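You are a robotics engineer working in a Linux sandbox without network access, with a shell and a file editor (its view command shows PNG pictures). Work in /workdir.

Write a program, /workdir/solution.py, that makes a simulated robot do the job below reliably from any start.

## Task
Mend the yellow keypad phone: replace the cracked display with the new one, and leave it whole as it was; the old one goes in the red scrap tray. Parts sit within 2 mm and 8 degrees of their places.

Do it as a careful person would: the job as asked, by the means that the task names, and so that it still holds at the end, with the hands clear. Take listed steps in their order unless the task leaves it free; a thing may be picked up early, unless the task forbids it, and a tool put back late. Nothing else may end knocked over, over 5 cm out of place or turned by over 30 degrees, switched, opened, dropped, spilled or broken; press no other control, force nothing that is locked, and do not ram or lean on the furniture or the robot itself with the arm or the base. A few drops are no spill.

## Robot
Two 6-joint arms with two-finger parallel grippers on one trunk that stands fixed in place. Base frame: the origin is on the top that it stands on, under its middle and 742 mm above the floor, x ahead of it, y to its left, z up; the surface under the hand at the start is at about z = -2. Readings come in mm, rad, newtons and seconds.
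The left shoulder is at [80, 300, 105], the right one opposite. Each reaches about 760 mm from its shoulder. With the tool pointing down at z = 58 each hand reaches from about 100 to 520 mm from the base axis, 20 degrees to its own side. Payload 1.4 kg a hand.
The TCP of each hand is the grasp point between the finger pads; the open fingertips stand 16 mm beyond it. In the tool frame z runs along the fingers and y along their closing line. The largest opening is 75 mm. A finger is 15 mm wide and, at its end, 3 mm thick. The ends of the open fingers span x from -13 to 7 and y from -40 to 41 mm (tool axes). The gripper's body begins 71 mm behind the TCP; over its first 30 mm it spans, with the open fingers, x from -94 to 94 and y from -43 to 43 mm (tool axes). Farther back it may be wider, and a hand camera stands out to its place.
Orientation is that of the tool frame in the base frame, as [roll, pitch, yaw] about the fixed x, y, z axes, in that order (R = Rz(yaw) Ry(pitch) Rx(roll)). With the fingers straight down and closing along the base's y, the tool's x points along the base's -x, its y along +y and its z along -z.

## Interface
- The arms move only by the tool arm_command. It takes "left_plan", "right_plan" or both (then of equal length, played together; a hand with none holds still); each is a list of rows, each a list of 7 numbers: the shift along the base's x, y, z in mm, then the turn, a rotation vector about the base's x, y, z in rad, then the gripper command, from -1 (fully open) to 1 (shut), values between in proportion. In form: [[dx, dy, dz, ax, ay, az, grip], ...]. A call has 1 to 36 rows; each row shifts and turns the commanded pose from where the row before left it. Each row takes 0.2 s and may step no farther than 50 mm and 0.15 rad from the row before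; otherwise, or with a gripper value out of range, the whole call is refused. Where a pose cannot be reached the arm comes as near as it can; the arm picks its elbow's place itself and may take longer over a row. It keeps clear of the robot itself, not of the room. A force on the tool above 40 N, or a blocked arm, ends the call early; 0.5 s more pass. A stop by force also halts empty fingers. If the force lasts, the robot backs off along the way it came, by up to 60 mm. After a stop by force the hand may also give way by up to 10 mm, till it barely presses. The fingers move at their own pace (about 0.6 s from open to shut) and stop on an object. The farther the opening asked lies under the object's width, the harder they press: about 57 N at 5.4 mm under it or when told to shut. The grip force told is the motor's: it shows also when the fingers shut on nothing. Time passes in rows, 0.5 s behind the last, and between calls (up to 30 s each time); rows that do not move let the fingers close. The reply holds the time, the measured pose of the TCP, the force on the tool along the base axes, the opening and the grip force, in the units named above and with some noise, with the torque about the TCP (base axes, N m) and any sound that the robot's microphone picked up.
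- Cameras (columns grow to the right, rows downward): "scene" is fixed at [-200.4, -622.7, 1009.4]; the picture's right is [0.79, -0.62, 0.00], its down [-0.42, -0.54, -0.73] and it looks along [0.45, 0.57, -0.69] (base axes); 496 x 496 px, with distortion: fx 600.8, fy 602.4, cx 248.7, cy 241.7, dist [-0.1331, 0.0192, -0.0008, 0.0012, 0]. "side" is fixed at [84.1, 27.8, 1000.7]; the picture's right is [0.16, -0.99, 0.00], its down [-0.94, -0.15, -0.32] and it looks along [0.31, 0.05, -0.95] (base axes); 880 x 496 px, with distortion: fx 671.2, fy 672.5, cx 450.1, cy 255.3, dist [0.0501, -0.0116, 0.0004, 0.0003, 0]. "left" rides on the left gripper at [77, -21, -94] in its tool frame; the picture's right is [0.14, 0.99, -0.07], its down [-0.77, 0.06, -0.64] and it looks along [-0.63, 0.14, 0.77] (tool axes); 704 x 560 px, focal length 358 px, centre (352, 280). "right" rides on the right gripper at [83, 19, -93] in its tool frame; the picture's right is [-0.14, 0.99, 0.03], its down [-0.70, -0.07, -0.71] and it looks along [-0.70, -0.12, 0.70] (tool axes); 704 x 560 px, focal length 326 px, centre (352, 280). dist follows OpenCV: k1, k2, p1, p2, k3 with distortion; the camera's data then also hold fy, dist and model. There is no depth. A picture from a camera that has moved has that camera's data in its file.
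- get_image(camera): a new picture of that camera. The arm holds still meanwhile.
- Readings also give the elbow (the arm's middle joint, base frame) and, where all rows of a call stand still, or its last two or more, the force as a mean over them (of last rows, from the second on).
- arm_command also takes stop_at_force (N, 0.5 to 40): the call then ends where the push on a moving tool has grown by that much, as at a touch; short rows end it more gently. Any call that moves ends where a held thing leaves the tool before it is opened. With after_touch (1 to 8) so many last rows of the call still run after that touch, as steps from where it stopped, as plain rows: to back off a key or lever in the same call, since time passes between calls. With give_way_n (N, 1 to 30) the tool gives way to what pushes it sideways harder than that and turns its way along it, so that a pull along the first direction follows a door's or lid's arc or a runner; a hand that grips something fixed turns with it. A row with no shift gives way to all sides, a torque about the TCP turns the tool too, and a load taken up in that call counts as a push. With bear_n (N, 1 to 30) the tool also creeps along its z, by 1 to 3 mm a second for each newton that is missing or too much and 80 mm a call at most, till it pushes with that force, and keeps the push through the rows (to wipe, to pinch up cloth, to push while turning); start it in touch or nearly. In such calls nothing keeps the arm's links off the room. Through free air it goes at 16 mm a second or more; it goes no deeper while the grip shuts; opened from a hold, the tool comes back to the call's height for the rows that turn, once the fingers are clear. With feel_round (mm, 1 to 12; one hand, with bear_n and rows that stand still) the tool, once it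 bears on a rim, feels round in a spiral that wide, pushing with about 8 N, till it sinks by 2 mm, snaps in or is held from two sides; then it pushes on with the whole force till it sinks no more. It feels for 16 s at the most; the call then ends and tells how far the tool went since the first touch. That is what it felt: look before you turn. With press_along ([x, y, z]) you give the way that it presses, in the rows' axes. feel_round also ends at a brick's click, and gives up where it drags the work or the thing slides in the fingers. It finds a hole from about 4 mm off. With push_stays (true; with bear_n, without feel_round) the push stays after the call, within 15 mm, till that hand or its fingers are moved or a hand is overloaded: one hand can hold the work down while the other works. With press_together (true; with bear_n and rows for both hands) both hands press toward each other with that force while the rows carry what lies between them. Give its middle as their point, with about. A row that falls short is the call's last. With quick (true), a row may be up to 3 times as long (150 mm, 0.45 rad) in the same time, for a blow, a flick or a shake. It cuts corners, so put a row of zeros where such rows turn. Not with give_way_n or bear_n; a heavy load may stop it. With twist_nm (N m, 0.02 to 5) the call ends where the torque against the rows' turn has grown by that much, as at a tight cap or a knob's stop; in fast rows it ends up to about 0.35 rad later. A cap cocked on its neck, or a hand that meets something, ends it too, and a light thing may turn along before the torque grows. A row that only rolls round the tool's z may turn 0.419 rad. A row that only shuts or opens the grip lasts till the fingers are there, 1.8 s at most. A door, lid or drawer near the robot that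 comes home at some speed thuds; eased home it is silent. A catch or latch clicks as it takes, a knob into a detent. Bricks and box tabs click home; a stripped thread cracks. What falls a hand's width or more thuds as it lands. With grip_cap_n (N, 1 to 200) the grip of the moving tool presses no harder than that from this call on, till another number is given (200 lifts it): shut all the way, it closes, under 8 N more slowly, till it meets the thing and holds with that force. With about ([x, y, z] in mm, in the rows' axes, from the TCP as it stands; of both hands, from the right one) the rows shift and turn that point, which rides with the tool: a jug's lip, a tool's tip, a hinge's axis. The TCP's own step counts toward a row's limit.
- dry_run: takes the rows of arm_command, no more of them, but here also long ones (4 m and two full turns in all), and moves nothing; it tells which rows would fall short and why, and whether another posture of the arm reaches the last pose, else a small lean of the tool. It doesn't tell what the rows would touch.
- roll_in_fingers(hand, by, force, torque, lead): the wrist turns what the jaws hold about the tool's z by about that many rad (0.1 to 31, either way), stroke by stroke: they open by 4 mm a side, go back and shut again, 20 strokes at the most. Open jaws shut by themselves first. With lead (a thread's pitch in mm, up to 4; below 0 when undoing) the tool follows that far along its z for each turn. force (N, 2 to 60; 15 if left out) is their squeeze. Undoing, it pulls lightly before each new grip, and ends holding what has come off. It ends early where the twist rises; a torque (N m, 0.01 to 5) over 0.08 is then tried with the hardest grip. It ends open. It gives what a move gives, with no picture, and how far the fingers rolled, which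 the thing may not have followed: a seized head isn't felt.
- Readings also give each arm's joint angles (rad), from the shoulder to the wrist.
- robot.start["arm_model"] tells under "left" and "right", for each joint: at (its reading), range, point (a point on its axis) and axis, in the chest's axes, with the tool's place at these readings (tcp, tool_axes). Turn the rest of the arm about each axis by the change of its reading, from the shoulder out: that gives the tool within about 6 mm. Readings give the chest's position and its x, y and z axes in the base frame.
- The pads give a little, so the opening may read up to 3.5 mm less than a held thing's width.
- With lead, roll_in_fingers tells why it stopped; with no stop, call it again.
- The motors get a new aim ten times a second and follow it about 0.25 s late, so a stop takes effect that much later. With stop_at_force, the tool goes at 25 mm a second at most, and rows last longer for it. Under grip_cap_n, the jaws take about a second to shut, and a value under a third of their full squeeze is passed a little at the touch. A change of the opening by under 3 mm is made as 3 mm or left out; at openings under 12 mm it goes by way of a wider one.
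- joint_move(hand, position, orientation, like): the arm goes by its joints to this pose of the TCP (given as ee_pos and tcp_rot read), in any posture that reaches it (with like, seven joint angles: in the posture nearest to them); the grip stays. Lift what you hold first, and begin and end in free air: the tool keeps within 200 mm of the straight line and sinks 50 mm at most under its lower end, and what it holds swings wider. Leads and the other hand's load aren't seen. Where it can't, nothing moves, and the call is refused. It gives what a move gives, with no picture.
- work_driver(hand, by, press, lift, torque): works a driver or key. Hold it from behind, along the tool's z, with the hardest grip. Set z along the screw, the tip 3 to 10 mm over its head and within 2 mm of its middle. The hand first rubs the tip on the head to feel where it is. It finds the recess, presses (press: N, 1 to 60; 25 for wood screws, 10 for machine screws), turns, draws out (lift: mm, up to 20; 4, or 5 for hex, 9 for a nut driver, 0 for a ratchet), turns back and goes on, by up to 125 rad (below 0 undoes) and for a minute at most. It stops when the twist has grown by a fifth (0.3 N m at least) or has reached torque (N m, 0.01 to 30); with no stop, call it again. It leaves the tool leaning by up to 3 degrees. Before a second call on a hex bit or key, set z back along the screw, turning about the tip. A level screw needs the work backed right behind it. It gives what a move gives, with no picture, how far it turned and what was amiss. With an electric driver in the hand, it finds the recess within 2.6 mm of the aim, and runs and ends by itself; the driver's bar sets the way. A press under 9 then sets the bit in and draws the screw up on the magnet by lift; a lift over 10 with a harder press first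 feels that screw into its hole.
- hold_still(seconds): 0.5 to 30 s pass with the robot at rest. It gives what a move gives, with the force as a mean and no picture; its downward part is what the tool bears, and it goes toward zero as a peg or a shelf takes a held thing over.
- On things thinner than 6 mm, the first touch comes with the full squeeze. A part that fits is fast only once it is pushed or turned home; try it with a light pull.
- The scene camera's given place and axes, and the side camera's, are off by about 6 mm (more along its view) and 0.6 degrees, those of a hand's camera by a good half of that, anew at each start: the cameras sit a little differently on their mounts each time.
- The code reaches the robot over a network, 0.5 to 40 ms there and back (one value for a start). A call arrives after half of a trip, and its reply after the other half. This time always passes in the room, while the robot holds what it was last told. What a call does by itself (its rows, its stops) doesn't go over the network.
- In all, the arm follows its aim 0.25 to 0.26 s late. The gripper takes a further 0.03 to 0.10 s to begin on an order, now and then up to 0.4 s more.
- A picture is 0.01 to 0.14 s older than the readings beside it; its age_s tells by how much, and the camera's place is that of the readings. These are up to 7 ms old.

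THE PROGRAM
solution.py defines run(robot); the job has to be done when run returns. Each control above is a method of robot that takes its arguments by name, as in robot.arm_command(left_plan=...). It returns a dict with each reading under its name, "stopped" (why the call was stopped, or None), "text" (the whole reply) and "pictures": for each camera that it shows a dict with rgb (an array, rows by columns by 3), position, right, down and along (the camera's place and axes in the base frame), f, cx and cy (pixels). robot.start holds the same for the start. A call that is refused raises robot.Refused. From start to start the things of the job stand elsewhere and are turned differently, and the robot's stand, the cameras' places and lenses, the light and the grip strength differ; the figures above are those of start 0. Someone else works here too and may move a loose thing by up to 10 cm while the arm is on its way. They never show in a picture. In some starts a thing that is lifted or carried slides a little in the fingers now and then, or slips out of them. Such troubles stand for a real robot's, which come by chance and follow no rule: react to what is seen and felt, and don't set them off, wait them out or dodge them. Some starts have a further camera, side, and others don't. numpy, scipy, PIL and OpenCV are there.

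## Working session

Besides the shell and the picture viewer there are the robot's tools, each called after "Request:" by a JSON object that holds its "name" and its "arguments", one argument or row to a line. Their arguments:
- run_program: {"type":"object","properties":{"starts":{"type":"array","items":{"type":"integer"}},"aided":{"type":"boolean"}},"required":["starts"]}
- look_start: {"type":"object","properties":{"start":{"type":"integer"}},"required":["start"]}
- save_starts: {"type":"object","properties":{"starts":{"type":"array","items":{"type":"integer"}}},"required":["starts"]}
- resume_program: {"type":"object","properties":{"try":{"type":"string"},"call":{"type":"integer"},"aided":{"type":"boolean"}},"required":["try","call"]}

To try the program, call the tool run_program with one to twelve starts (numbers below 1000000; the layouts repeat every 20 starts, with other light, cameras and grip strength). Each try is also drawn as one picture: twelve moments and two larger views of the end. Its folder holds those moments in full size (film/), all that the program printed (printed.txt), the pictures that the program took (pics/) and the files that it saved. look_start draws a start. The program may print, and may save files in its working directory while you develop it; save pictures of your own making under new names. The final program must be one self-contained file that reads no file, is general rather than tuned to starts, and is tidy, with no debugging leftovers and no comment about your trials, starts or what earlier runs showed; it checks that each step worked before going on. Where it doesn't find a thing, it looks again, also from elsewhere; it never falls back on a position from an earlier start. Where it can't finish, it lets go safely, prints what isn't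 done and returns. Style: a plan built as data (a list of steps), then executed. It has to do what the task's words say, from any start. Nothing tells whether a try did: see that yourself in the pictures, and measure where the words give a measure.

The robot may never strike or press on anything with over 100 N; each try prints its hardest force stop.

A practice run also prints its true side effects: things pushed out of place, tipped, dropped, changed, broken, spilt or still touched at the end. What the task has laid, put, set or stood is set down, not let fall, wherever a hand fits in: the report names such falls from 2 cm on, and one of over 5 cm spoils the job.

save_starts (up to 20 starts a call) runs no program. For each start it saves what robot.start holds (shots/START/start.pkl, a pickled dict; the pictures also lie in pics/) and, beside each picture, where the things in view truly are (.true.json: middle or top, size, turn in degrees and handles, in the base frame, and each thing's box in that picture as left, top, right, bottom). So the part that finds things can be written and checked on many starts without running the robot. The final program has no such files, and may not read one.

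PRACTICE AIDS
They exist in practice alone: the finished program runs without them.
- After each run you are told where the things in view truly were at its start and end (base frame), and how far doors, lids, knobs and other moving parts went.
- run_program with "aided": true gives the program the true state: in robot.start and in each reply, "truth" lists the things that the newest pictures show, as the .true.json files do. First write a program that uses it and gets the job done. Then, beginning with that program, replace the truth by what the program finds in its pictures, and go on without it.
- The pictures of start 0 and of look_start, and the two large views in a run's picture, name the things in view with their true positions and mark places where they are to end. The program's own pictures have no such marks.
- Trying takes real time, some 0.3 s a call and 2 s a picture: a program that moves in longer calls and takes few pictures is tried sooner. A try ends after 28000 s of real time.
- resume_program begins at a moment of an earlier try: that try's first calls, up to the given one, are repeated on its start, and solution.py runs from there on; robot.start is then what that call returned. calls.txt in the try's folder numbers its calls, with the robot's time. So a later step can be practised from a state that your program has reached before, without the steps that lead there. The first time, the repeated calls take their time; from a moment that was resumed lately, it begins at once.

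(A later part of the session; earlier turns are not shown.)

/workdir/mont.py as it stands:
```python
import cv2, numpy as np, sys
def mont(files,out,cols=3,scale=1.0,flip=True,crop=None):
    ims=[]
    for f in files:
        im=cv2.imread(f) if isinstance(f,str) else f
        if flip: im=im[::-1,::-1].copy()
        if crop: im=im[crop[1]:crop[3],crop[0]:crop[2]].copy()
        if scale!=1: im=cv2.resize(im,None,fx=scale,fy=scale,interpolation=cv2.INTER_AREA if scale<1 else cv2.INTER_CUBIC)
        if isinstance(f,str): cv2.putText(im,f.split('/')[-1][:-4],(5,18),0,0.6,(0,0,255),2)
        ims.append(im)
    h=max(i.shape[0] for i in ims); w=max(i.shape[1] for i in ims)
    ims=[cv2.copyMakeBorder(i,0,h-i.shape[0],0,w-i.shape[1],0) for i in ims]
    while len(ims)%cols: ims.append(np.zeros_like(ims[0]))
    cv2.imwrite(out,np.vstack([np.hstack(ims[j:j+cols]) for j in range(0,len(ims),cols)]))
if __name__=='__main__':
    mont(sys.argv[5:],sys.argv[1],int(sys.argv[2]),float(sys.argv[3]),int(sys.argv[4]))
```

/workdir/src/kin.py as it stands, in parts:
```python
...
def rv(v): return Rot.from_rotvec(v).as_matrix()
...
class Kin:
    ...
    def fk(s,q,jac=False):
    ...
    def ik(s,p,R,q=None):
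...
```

View /workdir/tmp/p.png

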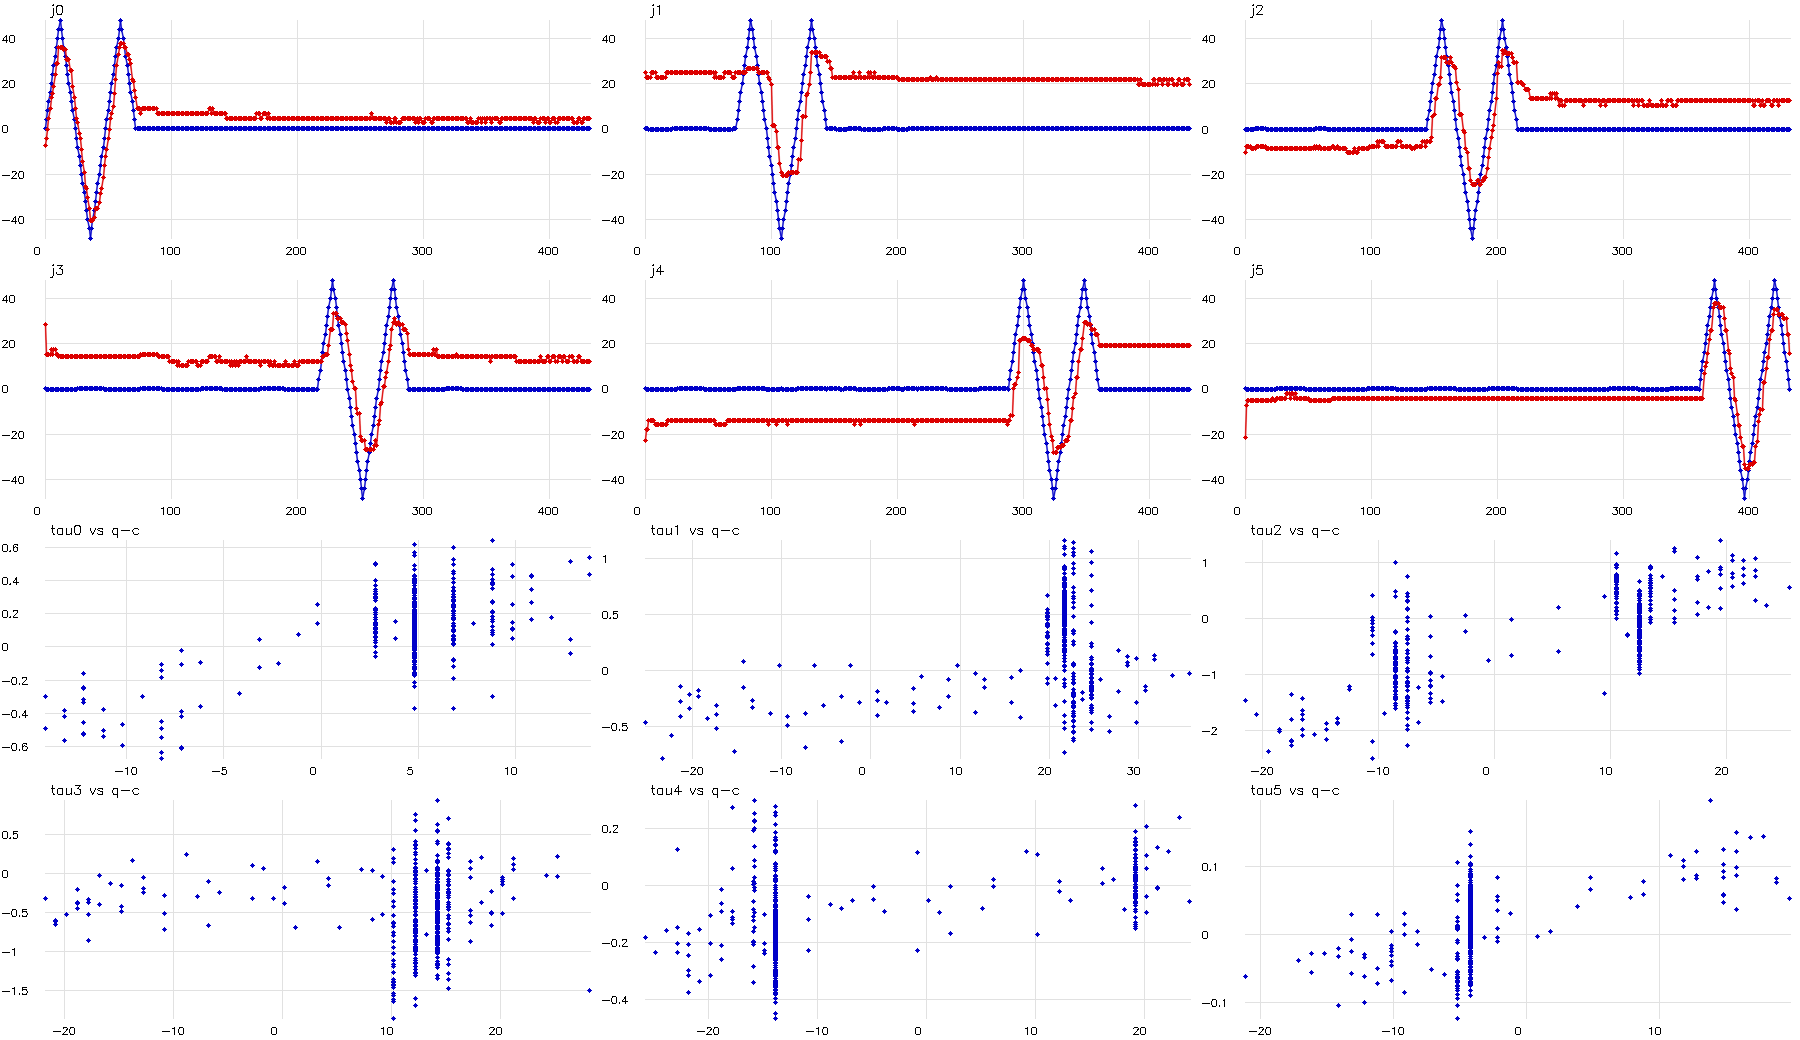

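```bash
cd /workdir; cat > dev.py <<'EOF'
import sys,glob,json,os; sys.path[:0]=['/workdir/src','/workdir']
import numpy as np, pickle, cv2
from plot import *
from mont import mont
np.set_printoptions(precision=3,suppress=True,linewidth=200)
def load(run):
    d=glob.glob(f'/workdir/runs/{run:03d}_*')[0]
    L=pickle.load(open(d+'/log.pkl','rb'))
    files={c:sorted(glob.glob(f'{d}/pics/*_{c}.png'),key=lambda f:int(os.path.basename(f).split('_')[0])) for c in ('left','right','scene','side')}
    for n,k,r in L:
        for c,p in r.get('pictures',{}).items():
            p['file']=files[c].pop(0) if files[c] else None
    return L
def rgb(p): return cv2.imread(p['file'])[:,:,::-1].copy()
EOF
cat > tmp/a.py <<'EOF'
from dev import *
from kin import *
L=load(4); K=Kin(L[0][2],'left')
c=0
for i,(n,k,r) in enumerate(L):
    if n=='arm_command':
        q=np.array(r['left_joint angles'])[K.idx]; qc=L[i+1][1]['qc']
        q2=K.ik(np.array(r['left_ee_pos']),Rot.from_euler('xyz',r['left_tcp_rot']).as_matrix())
        if c==0: q0=qc
        if 88<c<140: print(c,r['time'],np.round(1000*(qc-q0)[1]),np.round(1000*(q-q0),0),np.round(1000*(q2-q0),1),r['left_ee_pos'],r['left_contact_force'])
        c+=1
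EOF
PYTHONPATH=. python3 tmp/a.py
```

```text
Traceback (most recent call last):
  File "/workdir/tmp/a.py", line 1, in <module>
    from dev import *
  File "/workdir/dev.py", line 2, in <module>
    import numpy as np, pickle, cv2
ModuleNotFoundError: No module named 'cv2'
```

```bash
cd /workdir; echo $PYTHONPATH; python3 - < tmp/a.py
```

```text
89 65.5 28.0 [  7.  27. -11.  15. -14.  -4.] [  7.4  26.5 -10.2  14.8 -13.8  -5.3] [348.2, 240.0, 100.6] [-0.8, -0.7, 1.2]
90 66.2 24.0 [  7.  25.  -9.  14. -14.  -4.] [  7.7  26.1  -9.7  13.9 -13.6  -4.9] [348.3, 239.9, 100.6] [1.7, -1.3, 1.1]
91 67.0 20.0 [  7.  25.  -9.  14. -14.  -4.] [  8.1  25.7  -9.3  13.8 -13.6  -4.6] [348.2, 239.8, 100.6] [1.3, -0.3, 1.3]
92 67.7 16.0 [  7.  25.  -9.  14. -14.  -4.] [  7.8  25.7  -9.3  13.8 -13.6  -4.9] [348.2, 239.9, 100.6] [0.1, -1.6, 1.0]
93 68.4 12.0 [  7.  25.  -9.  14. -14.  -4.] [  7.1  25.5  -9.   13.4 -15.6  -5.5] [348.2, 239.8, 100.6] [2.5, -1.4, 0.4]
94 69.1 8.0 [  7.  25.  -9.  14. -14.  -4.] [  7.5  25.6  -9.2  13.7 -13.7  -3.2] [348.2, 239.9, 100.6] [2.8, -0.9, 0.2]
95 69.9 4.0 [  7.  25.  -9.  14. -14.  -4.] [  7.5  25.6  -9.2  13.7 -13.7  -3.2] [348.2, 239.9, 100.6] [5.0, -2.0, 1.3]
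96 70.6 -0.0 [  7.  25.  -9.  14. -14.  -4.] [  7.8  25.7  -9.3  13.8 -13.6  -4.9] [348.2, 239.9, 100.6] [4.9, -1.1, 0.7]
97 71.3 -4.0 [  7.  25.  -9.  14. -14.  -4.] [  7.5  25.6  -9.5  14.1 -13.7  -3.2] [348.2, 239.9, 100.7] [3.1, -1.5, -0.2]
98 72.0 -8.0 [  7.  23.  -9.  14. -16.  -4.] [  7.1  25.4  -9.3  13.8 -15.6  -5.5] [348.2, 239.8, 100.7] [4.5, -2.0, 0.8]
99 72.8 -12.0 [  7.  22.  -8.  12. -14.  -4.] [  6.8  21.8  -7.1  11.2 -15.   -3.8] [348.3, 239.9, 101.1] [4.5, -1.1, 0.4]
100 73.5 -16.0 [  7.  20.  -8.  12. -14.  -4.] [  6.9  19.4  -6.8  11.3 -14.6  -4.8] [348.2, 240.0, 101.7] [5.0, -0.6, 0.2]
101 74.2 -20.0 [  7.   2.  -8.  12. -14.  -4.] [  6.6   2.4  -8.1  12.3 -15.8  -6. ] [348.3, 239.9, 106.7] [5.5, -1.4, 3.0]
102 74.9 -24.0 [  7.   2.  -8.  12. -14.  -4.] [  6.6   2.4  -8.1  12.3 -15.8  -6. ] [348.3, 239.9, 106.7] [5.4, -1.3, 0.6]
103 75.7 -28.0 [  7.   2.  -8.  12. -14.  -4.] [  6.6   2.4  -8.1  12.3 -15.8  -6. ] [348.3, 239.9, 106.7] [4.0, -0.1, -0.3]
104 76.4 -32.0 [  7.  -1.  -8.  12. -16.  -4.] [  7.5  -2.1  -6.7  11.6 -14.2  -5.1] [348.1, 239.9, 107.6] [4.9, -1.1, 0.8]
105 77.1 -36.0 [  7.  -8.  -6.  10. -14.  -4.] [  8.1  -8.9  -5.4  10.1 -13.1  -4.5] [348.1, 239.9, 109.1] [4.9, -1.2, 0.8]
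106 77.8 -40.0 [  7.  -8.  -8.  12. -14.  -4.] [  8.1  -8.9  -5.7  10.5 -13.1  -4.5] [348.1, 239.9, 109.2] [3.4, -1.3, -0.2]
107 78.5 -44.0 [  7. -15.  -6.  10. -14.  -4.] [  7.2 -14.1  -6.4  11.1 -14.3  -5.4] [348.1, 240.0, 110.8] [4.6, -1.8, 0.1]
108 79.3 -48.0 [  7. -19.  -6.  10. -14.  -4.] [  6.6 -17.2  -6.5  11.4 -13.8  -4. ] [348.1, 240.2, 111.7] [4.9, -1.5, -0.1]
109 80.0 -44.0 [  7. -20.  -6.  10. -14.  -4.] [  7.2 -21.8  -4.2   9.4 -15.1  -5.4] [347.9, 239.9, 112.4] [3.7, -2.1, 1.2]
110 80.7 -40.0 [  7. -20.  -6.  10. -14.  -4.] [  7.2 -21.8  -4.2   9.4 -15.1  -5.4] [347.9, 239.9, 112.4] [3.9, -1.8, 0.5]
111 81.4 -36.0 [  7. -20.  -8.  10. -14.  -4.] [  7.5 -19.4  -6.9  12.  -13.5  -4.1] [348.0, 240.0, 112.4] [0.8, -1.7, 0.4]
112 82.2 -32.0 [  7. -20.  -8.  10. -14.  -4.] [  7.9 -21.6  -4.5   9.8 -13.1  -4.7] [347.9, 240.0, 112.4] [1.9, -2.0, 0.5]
113 82.9 -28.0 [  7. -20.  -8.  10. -16.  -4.] [  7.  -20.   -5.8  11.1 -15.4  -5.6] [347.9, 239.9, 112.3] [3.0, -1.2, 1.5]
114 83.6 -24.0 [  7. -19.  -8.  12. -14.  -4.] [  7.  -20.   -6.2  11.5 -15.4  -5.6] [347.9, 239.9, 112.4] [2.0, -0.1, 1.6]
115 84.3 -20.0 [  7. -19.  -8.  12. -14.  -4.] [  7.  -20.   -5.8  11.1 -15.4  -5.6] [347.9, 239.9, 112.3] [1.8, -1.0, 1.0]
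116 85.2 -16.0 [  7. -19.  -8.  12. -14.  -4.] [  8.  -19.7  -6.2  11.5 -13.5  -4.6] [347.9, 239.9, 112.3] [2.1, -0.7, 1.2]
117 85.9 -12.0 [  7. -19.  -8.  12. -14.  -4.] [  8.3 -19.6  -6.3  11.5 -13.5  -4.3] [347.9, 239.8, 112.3] [0.8, -0.6, 2.8]
118 86.6 -8.0 [  7. -19.  -8.  12. -14.  -4.] [  7.3 -19.9  -5.9  11.1 -15.4  -5.3] [347.9, 239.8, 112.3] [1.1, -0.2, 1.8]
119 87.3 -4.0 [  7. -19.  -8.  12. -14.  -4.] [  8.  -19.7  -6.2  11.5 -13.5  -4.6] [347.9, 239.9, 112.3] [0.5, -0.3, 2.9]
120 88.0 -0.0 [  7. -19.  -8.  12. -14.  -4.] [  8.  -19.7  -6.2  11.5 -13.5  -4.6] [347.9, 239.9, 112.3] [0.8, -0.8, 0.9]
121 88.8 4.0 [  7. -19.  -6.  10. -14.  -4.] [  7.6 -18.7  -4.9  10.2 -13.6  -5. ] [347.9, 240.0, 111.7] [0.2, -0.8, 3.2]
122 89.5 8.0 [  7. -13.  -6.  10. -14.  -4.] [  7.  -14.6  -5.8  11.  -14.3  -5.6] [348.0, 240.1, 110.8] [-1.1, -0.8, 1.1]
123 90.2 12.0 [  7. -13.  -6.  10. -14.  -4.] [  7.  -14.6  -5.8  11.  -14.3  -5.6] [348.0, 240.1, 110.8] [-0.3, -1.1, 2.0]
124 90.9 16.0 [  7.  -5.  -8.  12. -14.  -4.] [  8.   -5.8  -6.1  11.6 -14.7  -4.6] [347.9, 239.7, 108.5] [-1.1, -0.3, 0.8]
125 91.7 20.0 [  7.   6.  -8.  12. -14.  -4.] [  7.1   5.2  -7.9  12.6 -14.3  -5.5] [348.2, 240.0, 105.9] [-2.7, -0.1, -0.1]
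126 92.4 24.0 [  7.   6.  -8.  12. -14.  -4.] [  7.1   5.2  -6.8  11.4 -14.3  -5.5] [348.2, 240.0, 105.6] [-1.1, -0.6, 1.8]
127 93.1 28.0 [  7.   6.  -8.  12. -14.  -4.] [  7.1   5.3  -6.4  11.  -14.3  -5.5] [348.2, 240.0, 105.5] [-1.0, -0.8, 2.5]
128 93.8 32.0 [  7.  15.  -8.  12. -14.  -4.] [  7.4  14.   -7.5  12.6 -13.8  -5.2] [348.1, 240.0, 103.4] [-2.8, -0.5, 1.6]
129 94.6 36.0 [  7.  16.  -8.  12. -14.  -4.] [  7.5  18.7 -10.4  14.7 -14.5  -4.2] [348.3, 239.8, 102.8] [-1.9, -0.6, 1.1]
130 95.3 40.0 [  9.  20.  -8.  14. -14.  -4.] [  8.1  21.6  -9.6  14.2 -13.   -4.6] [348.2, 239.9, 101.8] [-1.7, -0.7, 1.6]
131 96.0 44.0 [  9.  25.  -8.  14. -14.  -4.] [  7.6  24.7  -8.5  13.1 -13.5  -5.1] [348.2, 240.0, 100.7] [-1.9, 0.0, 1.1]
132 96.7 48.0 [  7.  34.  -9.  14. -14.  -4.] [  8.4  34.5  -8.7  14.5 -13.4  -2.3] [347.8, 239.7, 98.1] [-2.5, -1.2, 0.8]
133 97.5 44.0 [  9.  34.  -9.  14. -14.  -4.] [  8.4  34.5  -9.1  14.9 -13.4  -2.3] [347.8, 239.7, 98.2] [-3.8, 0.2, 0.1]
134 98.2 40.0 [  7.  34.  -9.  14. -14.  -4.] [  7.6  32.7  -7.2  12.5 -15.   -3.1] [347.9, 239.7, 98.2] [-1.4, -0.1, 0.1]
135 98.9 36.0 [  7.  34.  -8.  14. -14.  -4.] [  8.   32.9  -7.4  12.9 -13.   -2.7] [347.9, 239.9, 98.2] [-1.8, -0.9, 0.0]
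136 99.6 32.0 [  7.  34.  -8.  12. -14.  -4.] [  8.   32.9  -7.1  12.5 -13.   -2.7] [347.9, 239.9, 98.1] [2.0, -1.6, 1.4]
137 100.3 28.0 [  7.  34.  -8.  12. -14.  -4.] [  8.   32.9  -7.4  12.9 -13.   -2.7] [347.9, 239.9, 98.2] [1.2, -0.7, 0.2]
138 101.1 24.0 [  7.  34.  -8.  14. -14.  -4.] [  8.   32.5  -6.9  12.8 -13.   -2.7] [347.8, 239.9, 98.2] [-0.1, -1.0, -0.1]
139 101.8 20.0 [  7.  32.  -8.  12. -14.  -4.] [  7.4  32.3  -6.6  12.4 -15.   -3.3] [347.8, 239.8, 98.2] [2.3, -1.2, 1.4]
```

```bash
cd /workdir; python3 - <<'EOF'
from dev import *
from kin import *
L=load(4); K=Kin(L[0][2],'left')
R=[r for n,k,r in L if n=='arm_command']
P=np.array([r['left_ee_pos'] for r in R])
for j in (0,2,3,4):
    d=np.diff(P[72*j:72*j+73],axis=0); J=K.fk(np.array(R[72*j]['left_joint angles'])[K.idx],True)[2][:3,j]
    print(j,np.linalg.norm(J),np.round(1000*d@J/(J@J)).astype(int))
mont(['runs/003_start0/pics/044_left.png'],'tmp/m.png',1,4,True,(200,170,500,460))
mont([f'shots/{i}/pics/000_left.png' for i in range(20)],'tmp/m2.png',5,0.55,True)
for i in range(20):
    s=pickle.load(open(f'shots/{i}/start.pkl','rb')); o=''
    for h in ('left','right'):
        p=s['pictures'][h]; Rt=Rot.from_euler('xyz',s[h+'_tcp_rot']).as_matrix()
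        o+=f"{np.round(Rt.T@(p['position']-s[h+'_ee_pos']))} {np.round(Rt.T@p['along'],2)} {p['f']} {p['rgb'].shape[:2]} {p.get('dist')} | "
    print(i,o)
EOF
```

```text
0 291.2112060504631 [ 4  2  4  2  7  1  4  6  5  0  6  0  0  0  0 -1 -3 -1 -1 -4 -1 -6 -6 -7 -4 -1 -4 -2 -6 -6 -5 -5 -2 -2 -7 -6  0  1  2  3  0  1  2  5  2  4  5  4  2  6  4  5  2  2  7  6  6  6  3  3  0 -1 -2  0 -2  0
 -1 -1 -7 -3 -2 -4]
2 327.2914123221681 [  0   0  -2   1   8   3   5   1   6   0   4   6   0   0   0   0   0   0   0   0  -1  -2  -1  -4  -4 -10   0   0  -6  -4  -6  -2  -8   0  -4  -2   0   0   0   0   0   0   0   0   1   2   0   3   4
   5   4   4   2   6   7  11   3   0   0   6   0   0   0   0   0   0   0  -2  -2   0  -1  -8]
3 244.1248375751632 [  0   0   0   0   0   0   0   0   3   4   0   0   7   0   0  -2  -1   0  -1   0   0  -1  -3  -5  -5  -5  -1  -7  -2   0 -10  -1  -3  -9  -2   0   0  -4   0   0   0   0   0   0   0   1   0   9   1
   7   1   6   2   3   2   4   5   1   7   5   1  -1  -1   0  -1   0   0  -2   0   0  -2  -6]
4 166.46249706154674 [ 1  2  0 12  2  0  2  5 11  1  1  0  0 -1  0  0 -1 -1  0 -2  0 -1 -1 -1  0 -4 -1 -5 -5 -1 -6 -4 -5 -5 -2 -4 -1  0  1  0  0  1  1  1  1  0  1  2  6  1  6  6  2  5  1  6  5  1  6  6  1 -1  0  0 -1 -1
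 -1  0  0 -1  0 -6]
0 [ 79. -21. -93.] [-0.63  0.14  0.77] 358.0 (560, 704) None | [ 83.  19. -93.] [-0.7  -0.12  0.7 ] 326.2 (560, 704) None | 
1 [ 80. -20. -96.] [-0.61  0.18  0.77] 378.4 (560, 704) None | [ 83.  14. -93.] [-0.65 -0.1   0.76] 400.0 (560, 704) None | 
2 [ 89. -19. -98.] [-0.67  0.08  0.74] 374.0 (560, 704) None | [ 78.  20. -93.] [-0.67 -0.18  0.72] 388.5 (560, 704) None | 
3 [ 80. -19. -97.] [-0.65  0.09  0.76] 390.4 (560, 704) None | [ 80.  21. -96.] [-0.68 -0.15  0.71] 404.8 (560, 704) None | 
4 [ 77. -16. -93.] [-0.63  0.18  0.76] 373.2 (560, 704) None | [ 81.  15. -99.] [-0.66 -0.07  0.75] 406.9 (560, 704) None | 
5 [ 84. -12. -94.] [-0.65  0.12  0.75] 404.7 (560, 704) None | [ 84.  18. -97.] [-0.58 -0.16  0.8 ] 377.4 (560, 704) None | 
6 [ 88. -21. -97.] [-0.68  0.14  0.72] 358.9 (560, 704) None | [ 81.  11. -96.] [-0.7  -0.15  0.7 ] 334.8 (560, 704) None | 
7 [ 89. -18. -98.] [-0.64  0.2   0.74] 348.0 (560, 704) None | [ 77.  12. -93.] [-0.63 -0.2   0.75] 393.1 (560, 704) None | 
8 [ 90. -15. -98.] [-0.69  0.09  0.72] 339.0 (560, 704) None | [ 80.  14. -98.] [-0.7  -0.13  0.7 ] 336.6 (560, 704) None | 
9 [ 84. -16. -94.] [-0.67  0.14  0.73] 391.9 (560, 704) None | [ 81.  11. -96.] [-0.66 -0.12  0.74] 370.9 (560, 704) None | 
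10 [ 80. -17. -95.] [-0.68  0.11  0.72] 333.8 (560, 704) None | [ 80.  19. -98.] [-0.61 -0.07  0.79] 358.5 (560, 704) None | 
11 [ 79. -22. -97.] [-0.62  0.06  0.79] 364.7 (560, 704) None | [ 80.  13. -96.] [-0.64 -0.16  0.75] 365.8 (560, 704) None | 
12 [ 88. -19. -95.] [-0.65  0.12  0.75] 390.3 (560, 704) None | [ 83.  24. -96.] [-0.7  -0.1   0.71] 356.5 (560, 704) None | 
13 [ 85. -19. -96.] [-0.61  0.17  0.77] 361.4 (560, 704) None | [ 82.  22. -94.] [-0.61 -0.06  0.79] 343.1 (560, 704) None | 
14 [ 79. -11. -93.] [-0.58  0.13  0.81] 358.7 (560, 704) None | [ 80.  19. -98.] [-0.66 -0.09  0.75] 401.5 (560, 704) None | 
15 [ 81. -14. -93.] [-0.62  0.07  0.78] 393.0 (560, 704) None | [ 86.  24. -98.] [-0.71 -0.11  0.7 ] 396.4 (560, 704) None | 
16 [ 84. -12. -95.] [-0.69  0.15  0.7 ] 338.5 (560, 704) None | [ 80.  23. -96.] [-0.6  -0.11  0.79] 359.9 (560, 704) None | 
17 [ 82. -21. -97.] [-0.67  0.15  0.73] 330.2 (560, 704) None | [ 82.  21. -93.] [-0.61 -0.1   0.79] 360.4 (560, 704) None | 
18 [ 80. -13. -93.] [-0.6   0.09  0.79] 331.8 (560, 704) None | [ 79.  16. -96.] [-0.7  -0.13  0.71] 363.6 (560, 704) None | 
19 [ 80. -14. -94.] [-0.64  0.1   0.76] 327.9 (560, 704) None | [ 79.  21. -94.] [-0.61 -0.12  0.78] 348.7 (560, 704) None | 
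```

View /workdir/tmp/m.png

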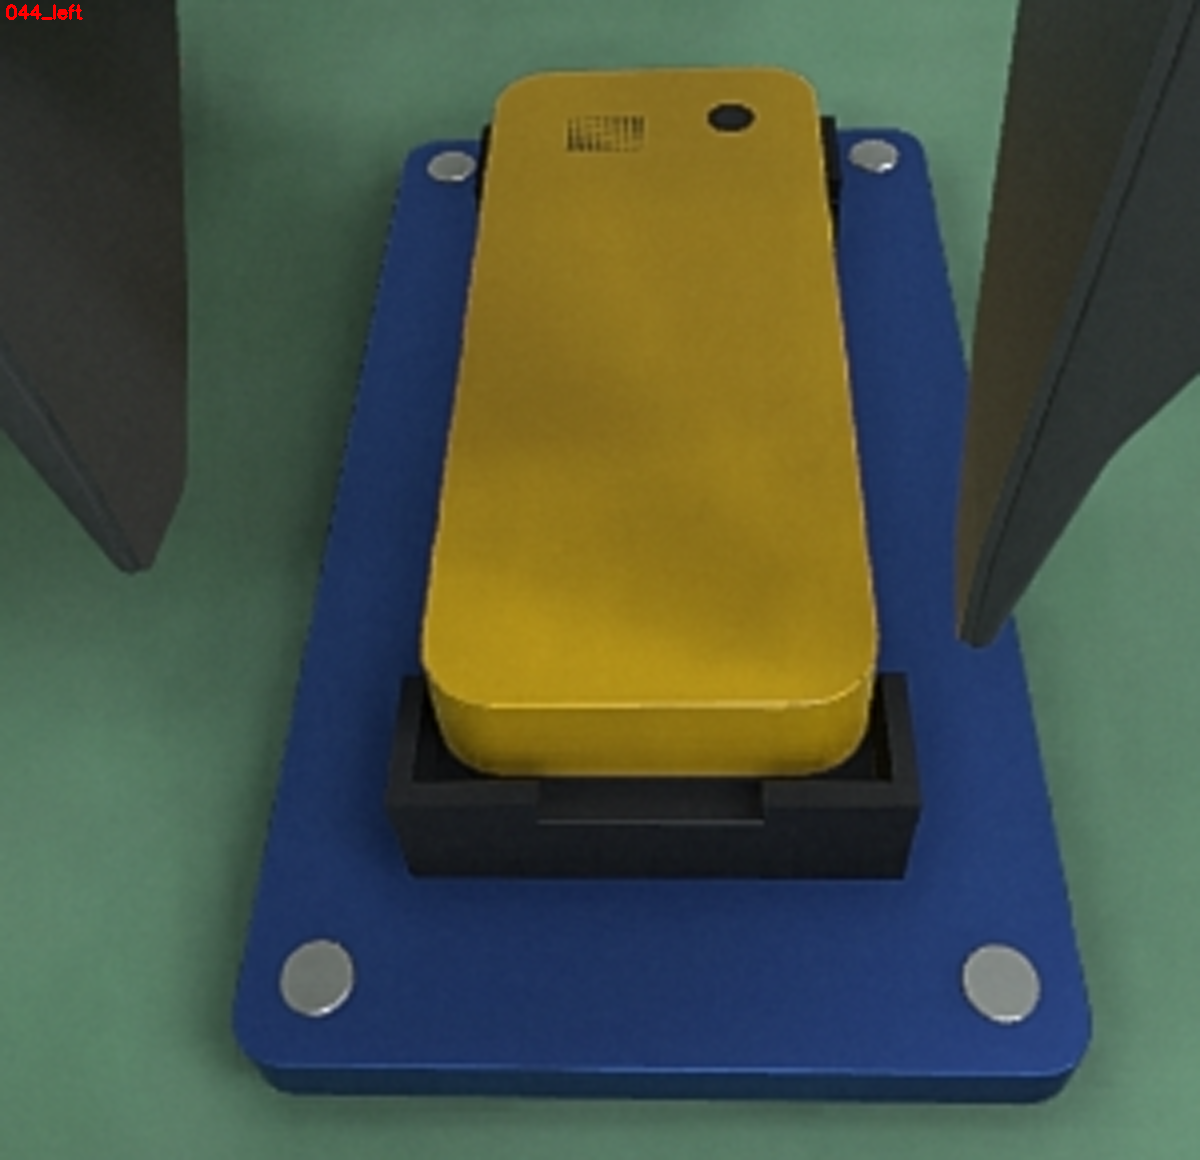

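View /workdir/tmp/m2.png

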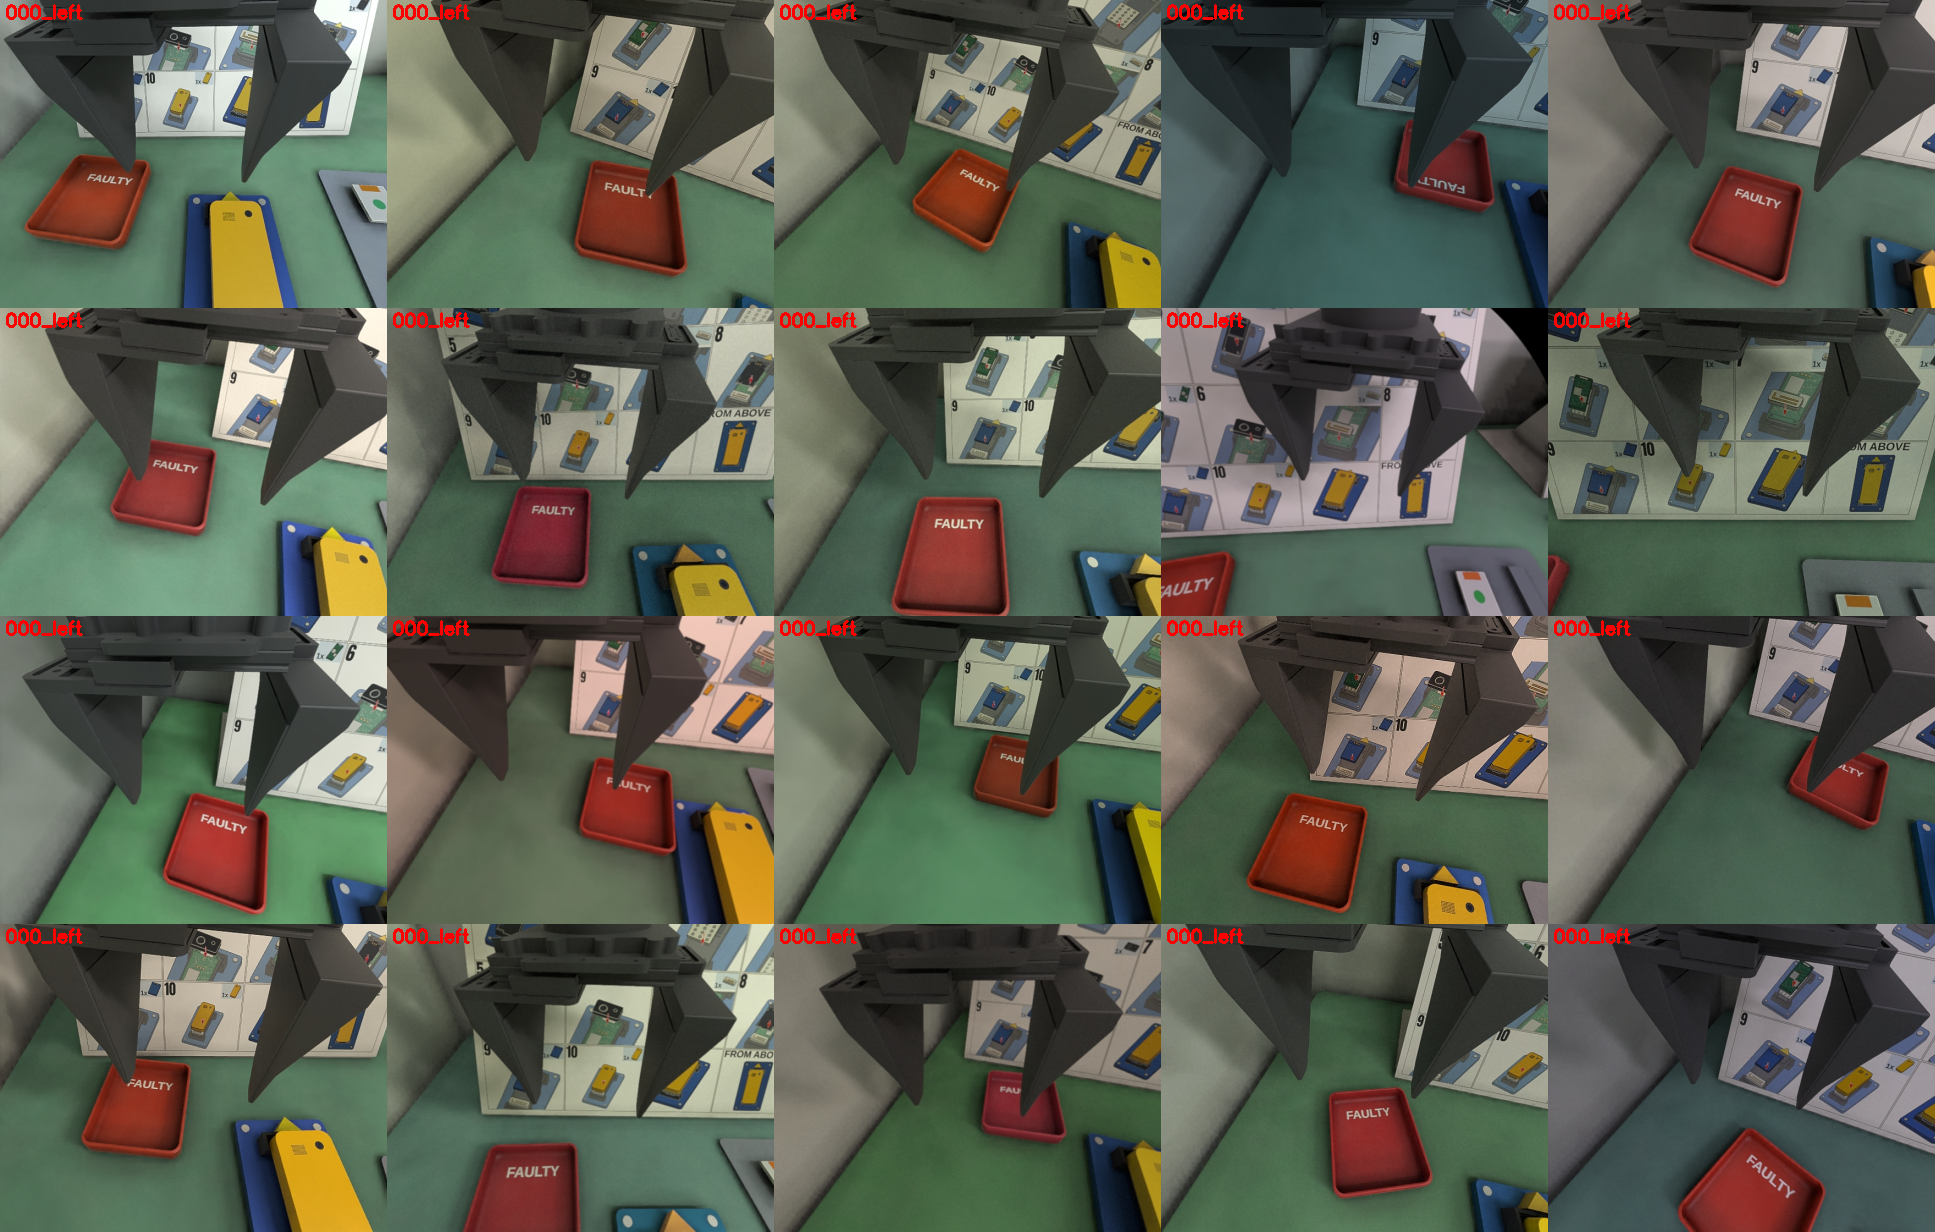

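```bash
cd /workdir; cat > tmp/discs.py <<'EOF'
from dev import *
from kin import *
from scipy.optimize import least_squares
from scipy import ndimage as ni
def discs(im):
    f=im.astype(float); r,g,b=f[...,0],f[...,1],f[...,2]
    blue=(b>1.45*r)&(b>1.25*g)&(b>50)
    lab,n=ni.label(~blue); out=[]
    for i,sl in enumerate(ni.find_objects(lab)):
        m=lab[sl]==i+1
        if 20<m.sum()<900 and r[sl][m].mean()>80 and b[sl][m].mean()>80 and m.mean()>.6:
            y,x=ni.center_of_mass(m); out.append((x+sl[1].start,y+sl[0].start))
    return np.array(out)
def camR(p): return Rot.from_matrix(np.array([p['right'],p['down'],p['along']]).T).as_matrix()
def proj(R,t,f,X):
    Y=(X-t)@R; return Y[:,:2]/Y[:,2:]*f+[351.5,279.5]
Rj=rv([0,0,np.radians(4)]); tj=np.array([360,244,-2.])
if __name__=='__main__':
  L=load(3); obs=[]
  for r in L[12:]:
    p=r['pictures']['left']; D=discs(rgb(p)); R=camR(p)
    d=np.c_[(D-[351.5,279.5])/p['f'],np.ones(len(D))]@R.T; X=(p['position']+d*((6-p['position'][2])/d[:,2:])-tj)@Rj
    ok=(abs(X[:,0])<130)&(abs(X[:,1])<70)
    print(p['file'][-12:],np.round(X[ok,:2]).tolist())
EOF
python3 - <<'EOF'
import pickle
f='runs/003_start0/log.pkl'; L=pickle.load(open(f,'rb'))
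if isinstance(L[0],dict):
    s=pickle.load(open('runs/004_start0/log.pkl','rb'))[0]
    pickle.dump([s]+[('get_image',{},r) for r in L],open(f,'wb'))
EOF
sed -i 's/for r in L\[12:\]/for _,_,r in L[13:]/' tmp/discs.py; python3 tmp/discs.py
```

```text
033_left.png [[60.0, -23.0], [58.0, 49.0]]
035_left.png [[-77.0, -31.0], [-80.0, 43.0], [59.0, 47.0], [60.0, -25.0]]
037_left.png [[-76.0, -32.0], [-78.0, 42.0], [60.0, -25.0]]
039_left.png [[-74.0, -33.0], [-77.0, 43.0], [64.0, -25.0]]
041_left.png [[64.0, -27.0]]
044_left.png [[-74.0, -32.0], [-77.0, 43.0], [59.0, -24.0]]
046_left.png [[-79.0, -27.0], [62.0, -24.0]]
048_left.png [[-81.0, -20.0], [62.0, -18.0]]
050_left.png [[-77.0, -15.0]]
053_left.png [[67.0, -18.0]]
057_left.png [[-75.0, -38.0], [65.0, -33.0]]
060_left.png [[-76.0, 42.0], [67.0, 49.0], [-72.0, -31.0]]
065_left.png [[-77.0, 43.0], [61.0, -24.0]]Traceback (most recent call last):
  File "/workdir/tmp/discs.py", line 22, in <module>
    d=np.c_[(D-[351.5,279.5])/p['f'],np.ones(len(D))]@R.T; X=(p['position']+d*((6-p['position'][2])/d[:,2:])-tj)@Rj
             ~^~~~~~~~~~~~~~
ValueError: operands could not be broadcast together with shapes (0,) (2,) 
```

```bash
cd /workdir; cat >> dev.py <<'EOF'
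def zoom(im,box,s,gamma=1.0,step=20,flip=False):
    """im rgb; box x0,y0,x1,y1; ticks in picture coordinates"""
    x0,y0,x1,y1=box
    c=cv2.resize(im[y0:y1,x0:x1,::-1],None,fx=s,fy=s,interpolation=cv2.INTER_CUBIC)
    c=(255*(c/255.)**gamma).astype(np.uint8)
    for x in range(-(-x0//step)*step,x1,step):
        cv2.putText(c,str(x),(int((x-x0+.5)*s)-12,12),0,.4,(0,0,255))
        for y in range(-(-y0//step)*step,y1,step):
            cv2.drawMarker(c,(int((x-x0+.5)*s),int((y-y0+.5)*s)),(0,0,255),cv2.MARKER_CROSS,5)
    for y in range(-(-y0//step)*step,y1,step): cv2.putText(c,str(y),(0,int((y-y0+.5)*s)+4),0,.4,(0,0,255))
    return c
EOF
python3 - <<'EOF'
from dev import *
s=pickle.load(open('shots/0/start.pkl','rb'))
cv2.imwrite('tmp/m.png',np.vstack([zoom(s['pictures'][h]['rgb'],(40,210,704,560),2.5,0.55) for h in ('left','right')]))
EOF
```

```text
(no output)
```

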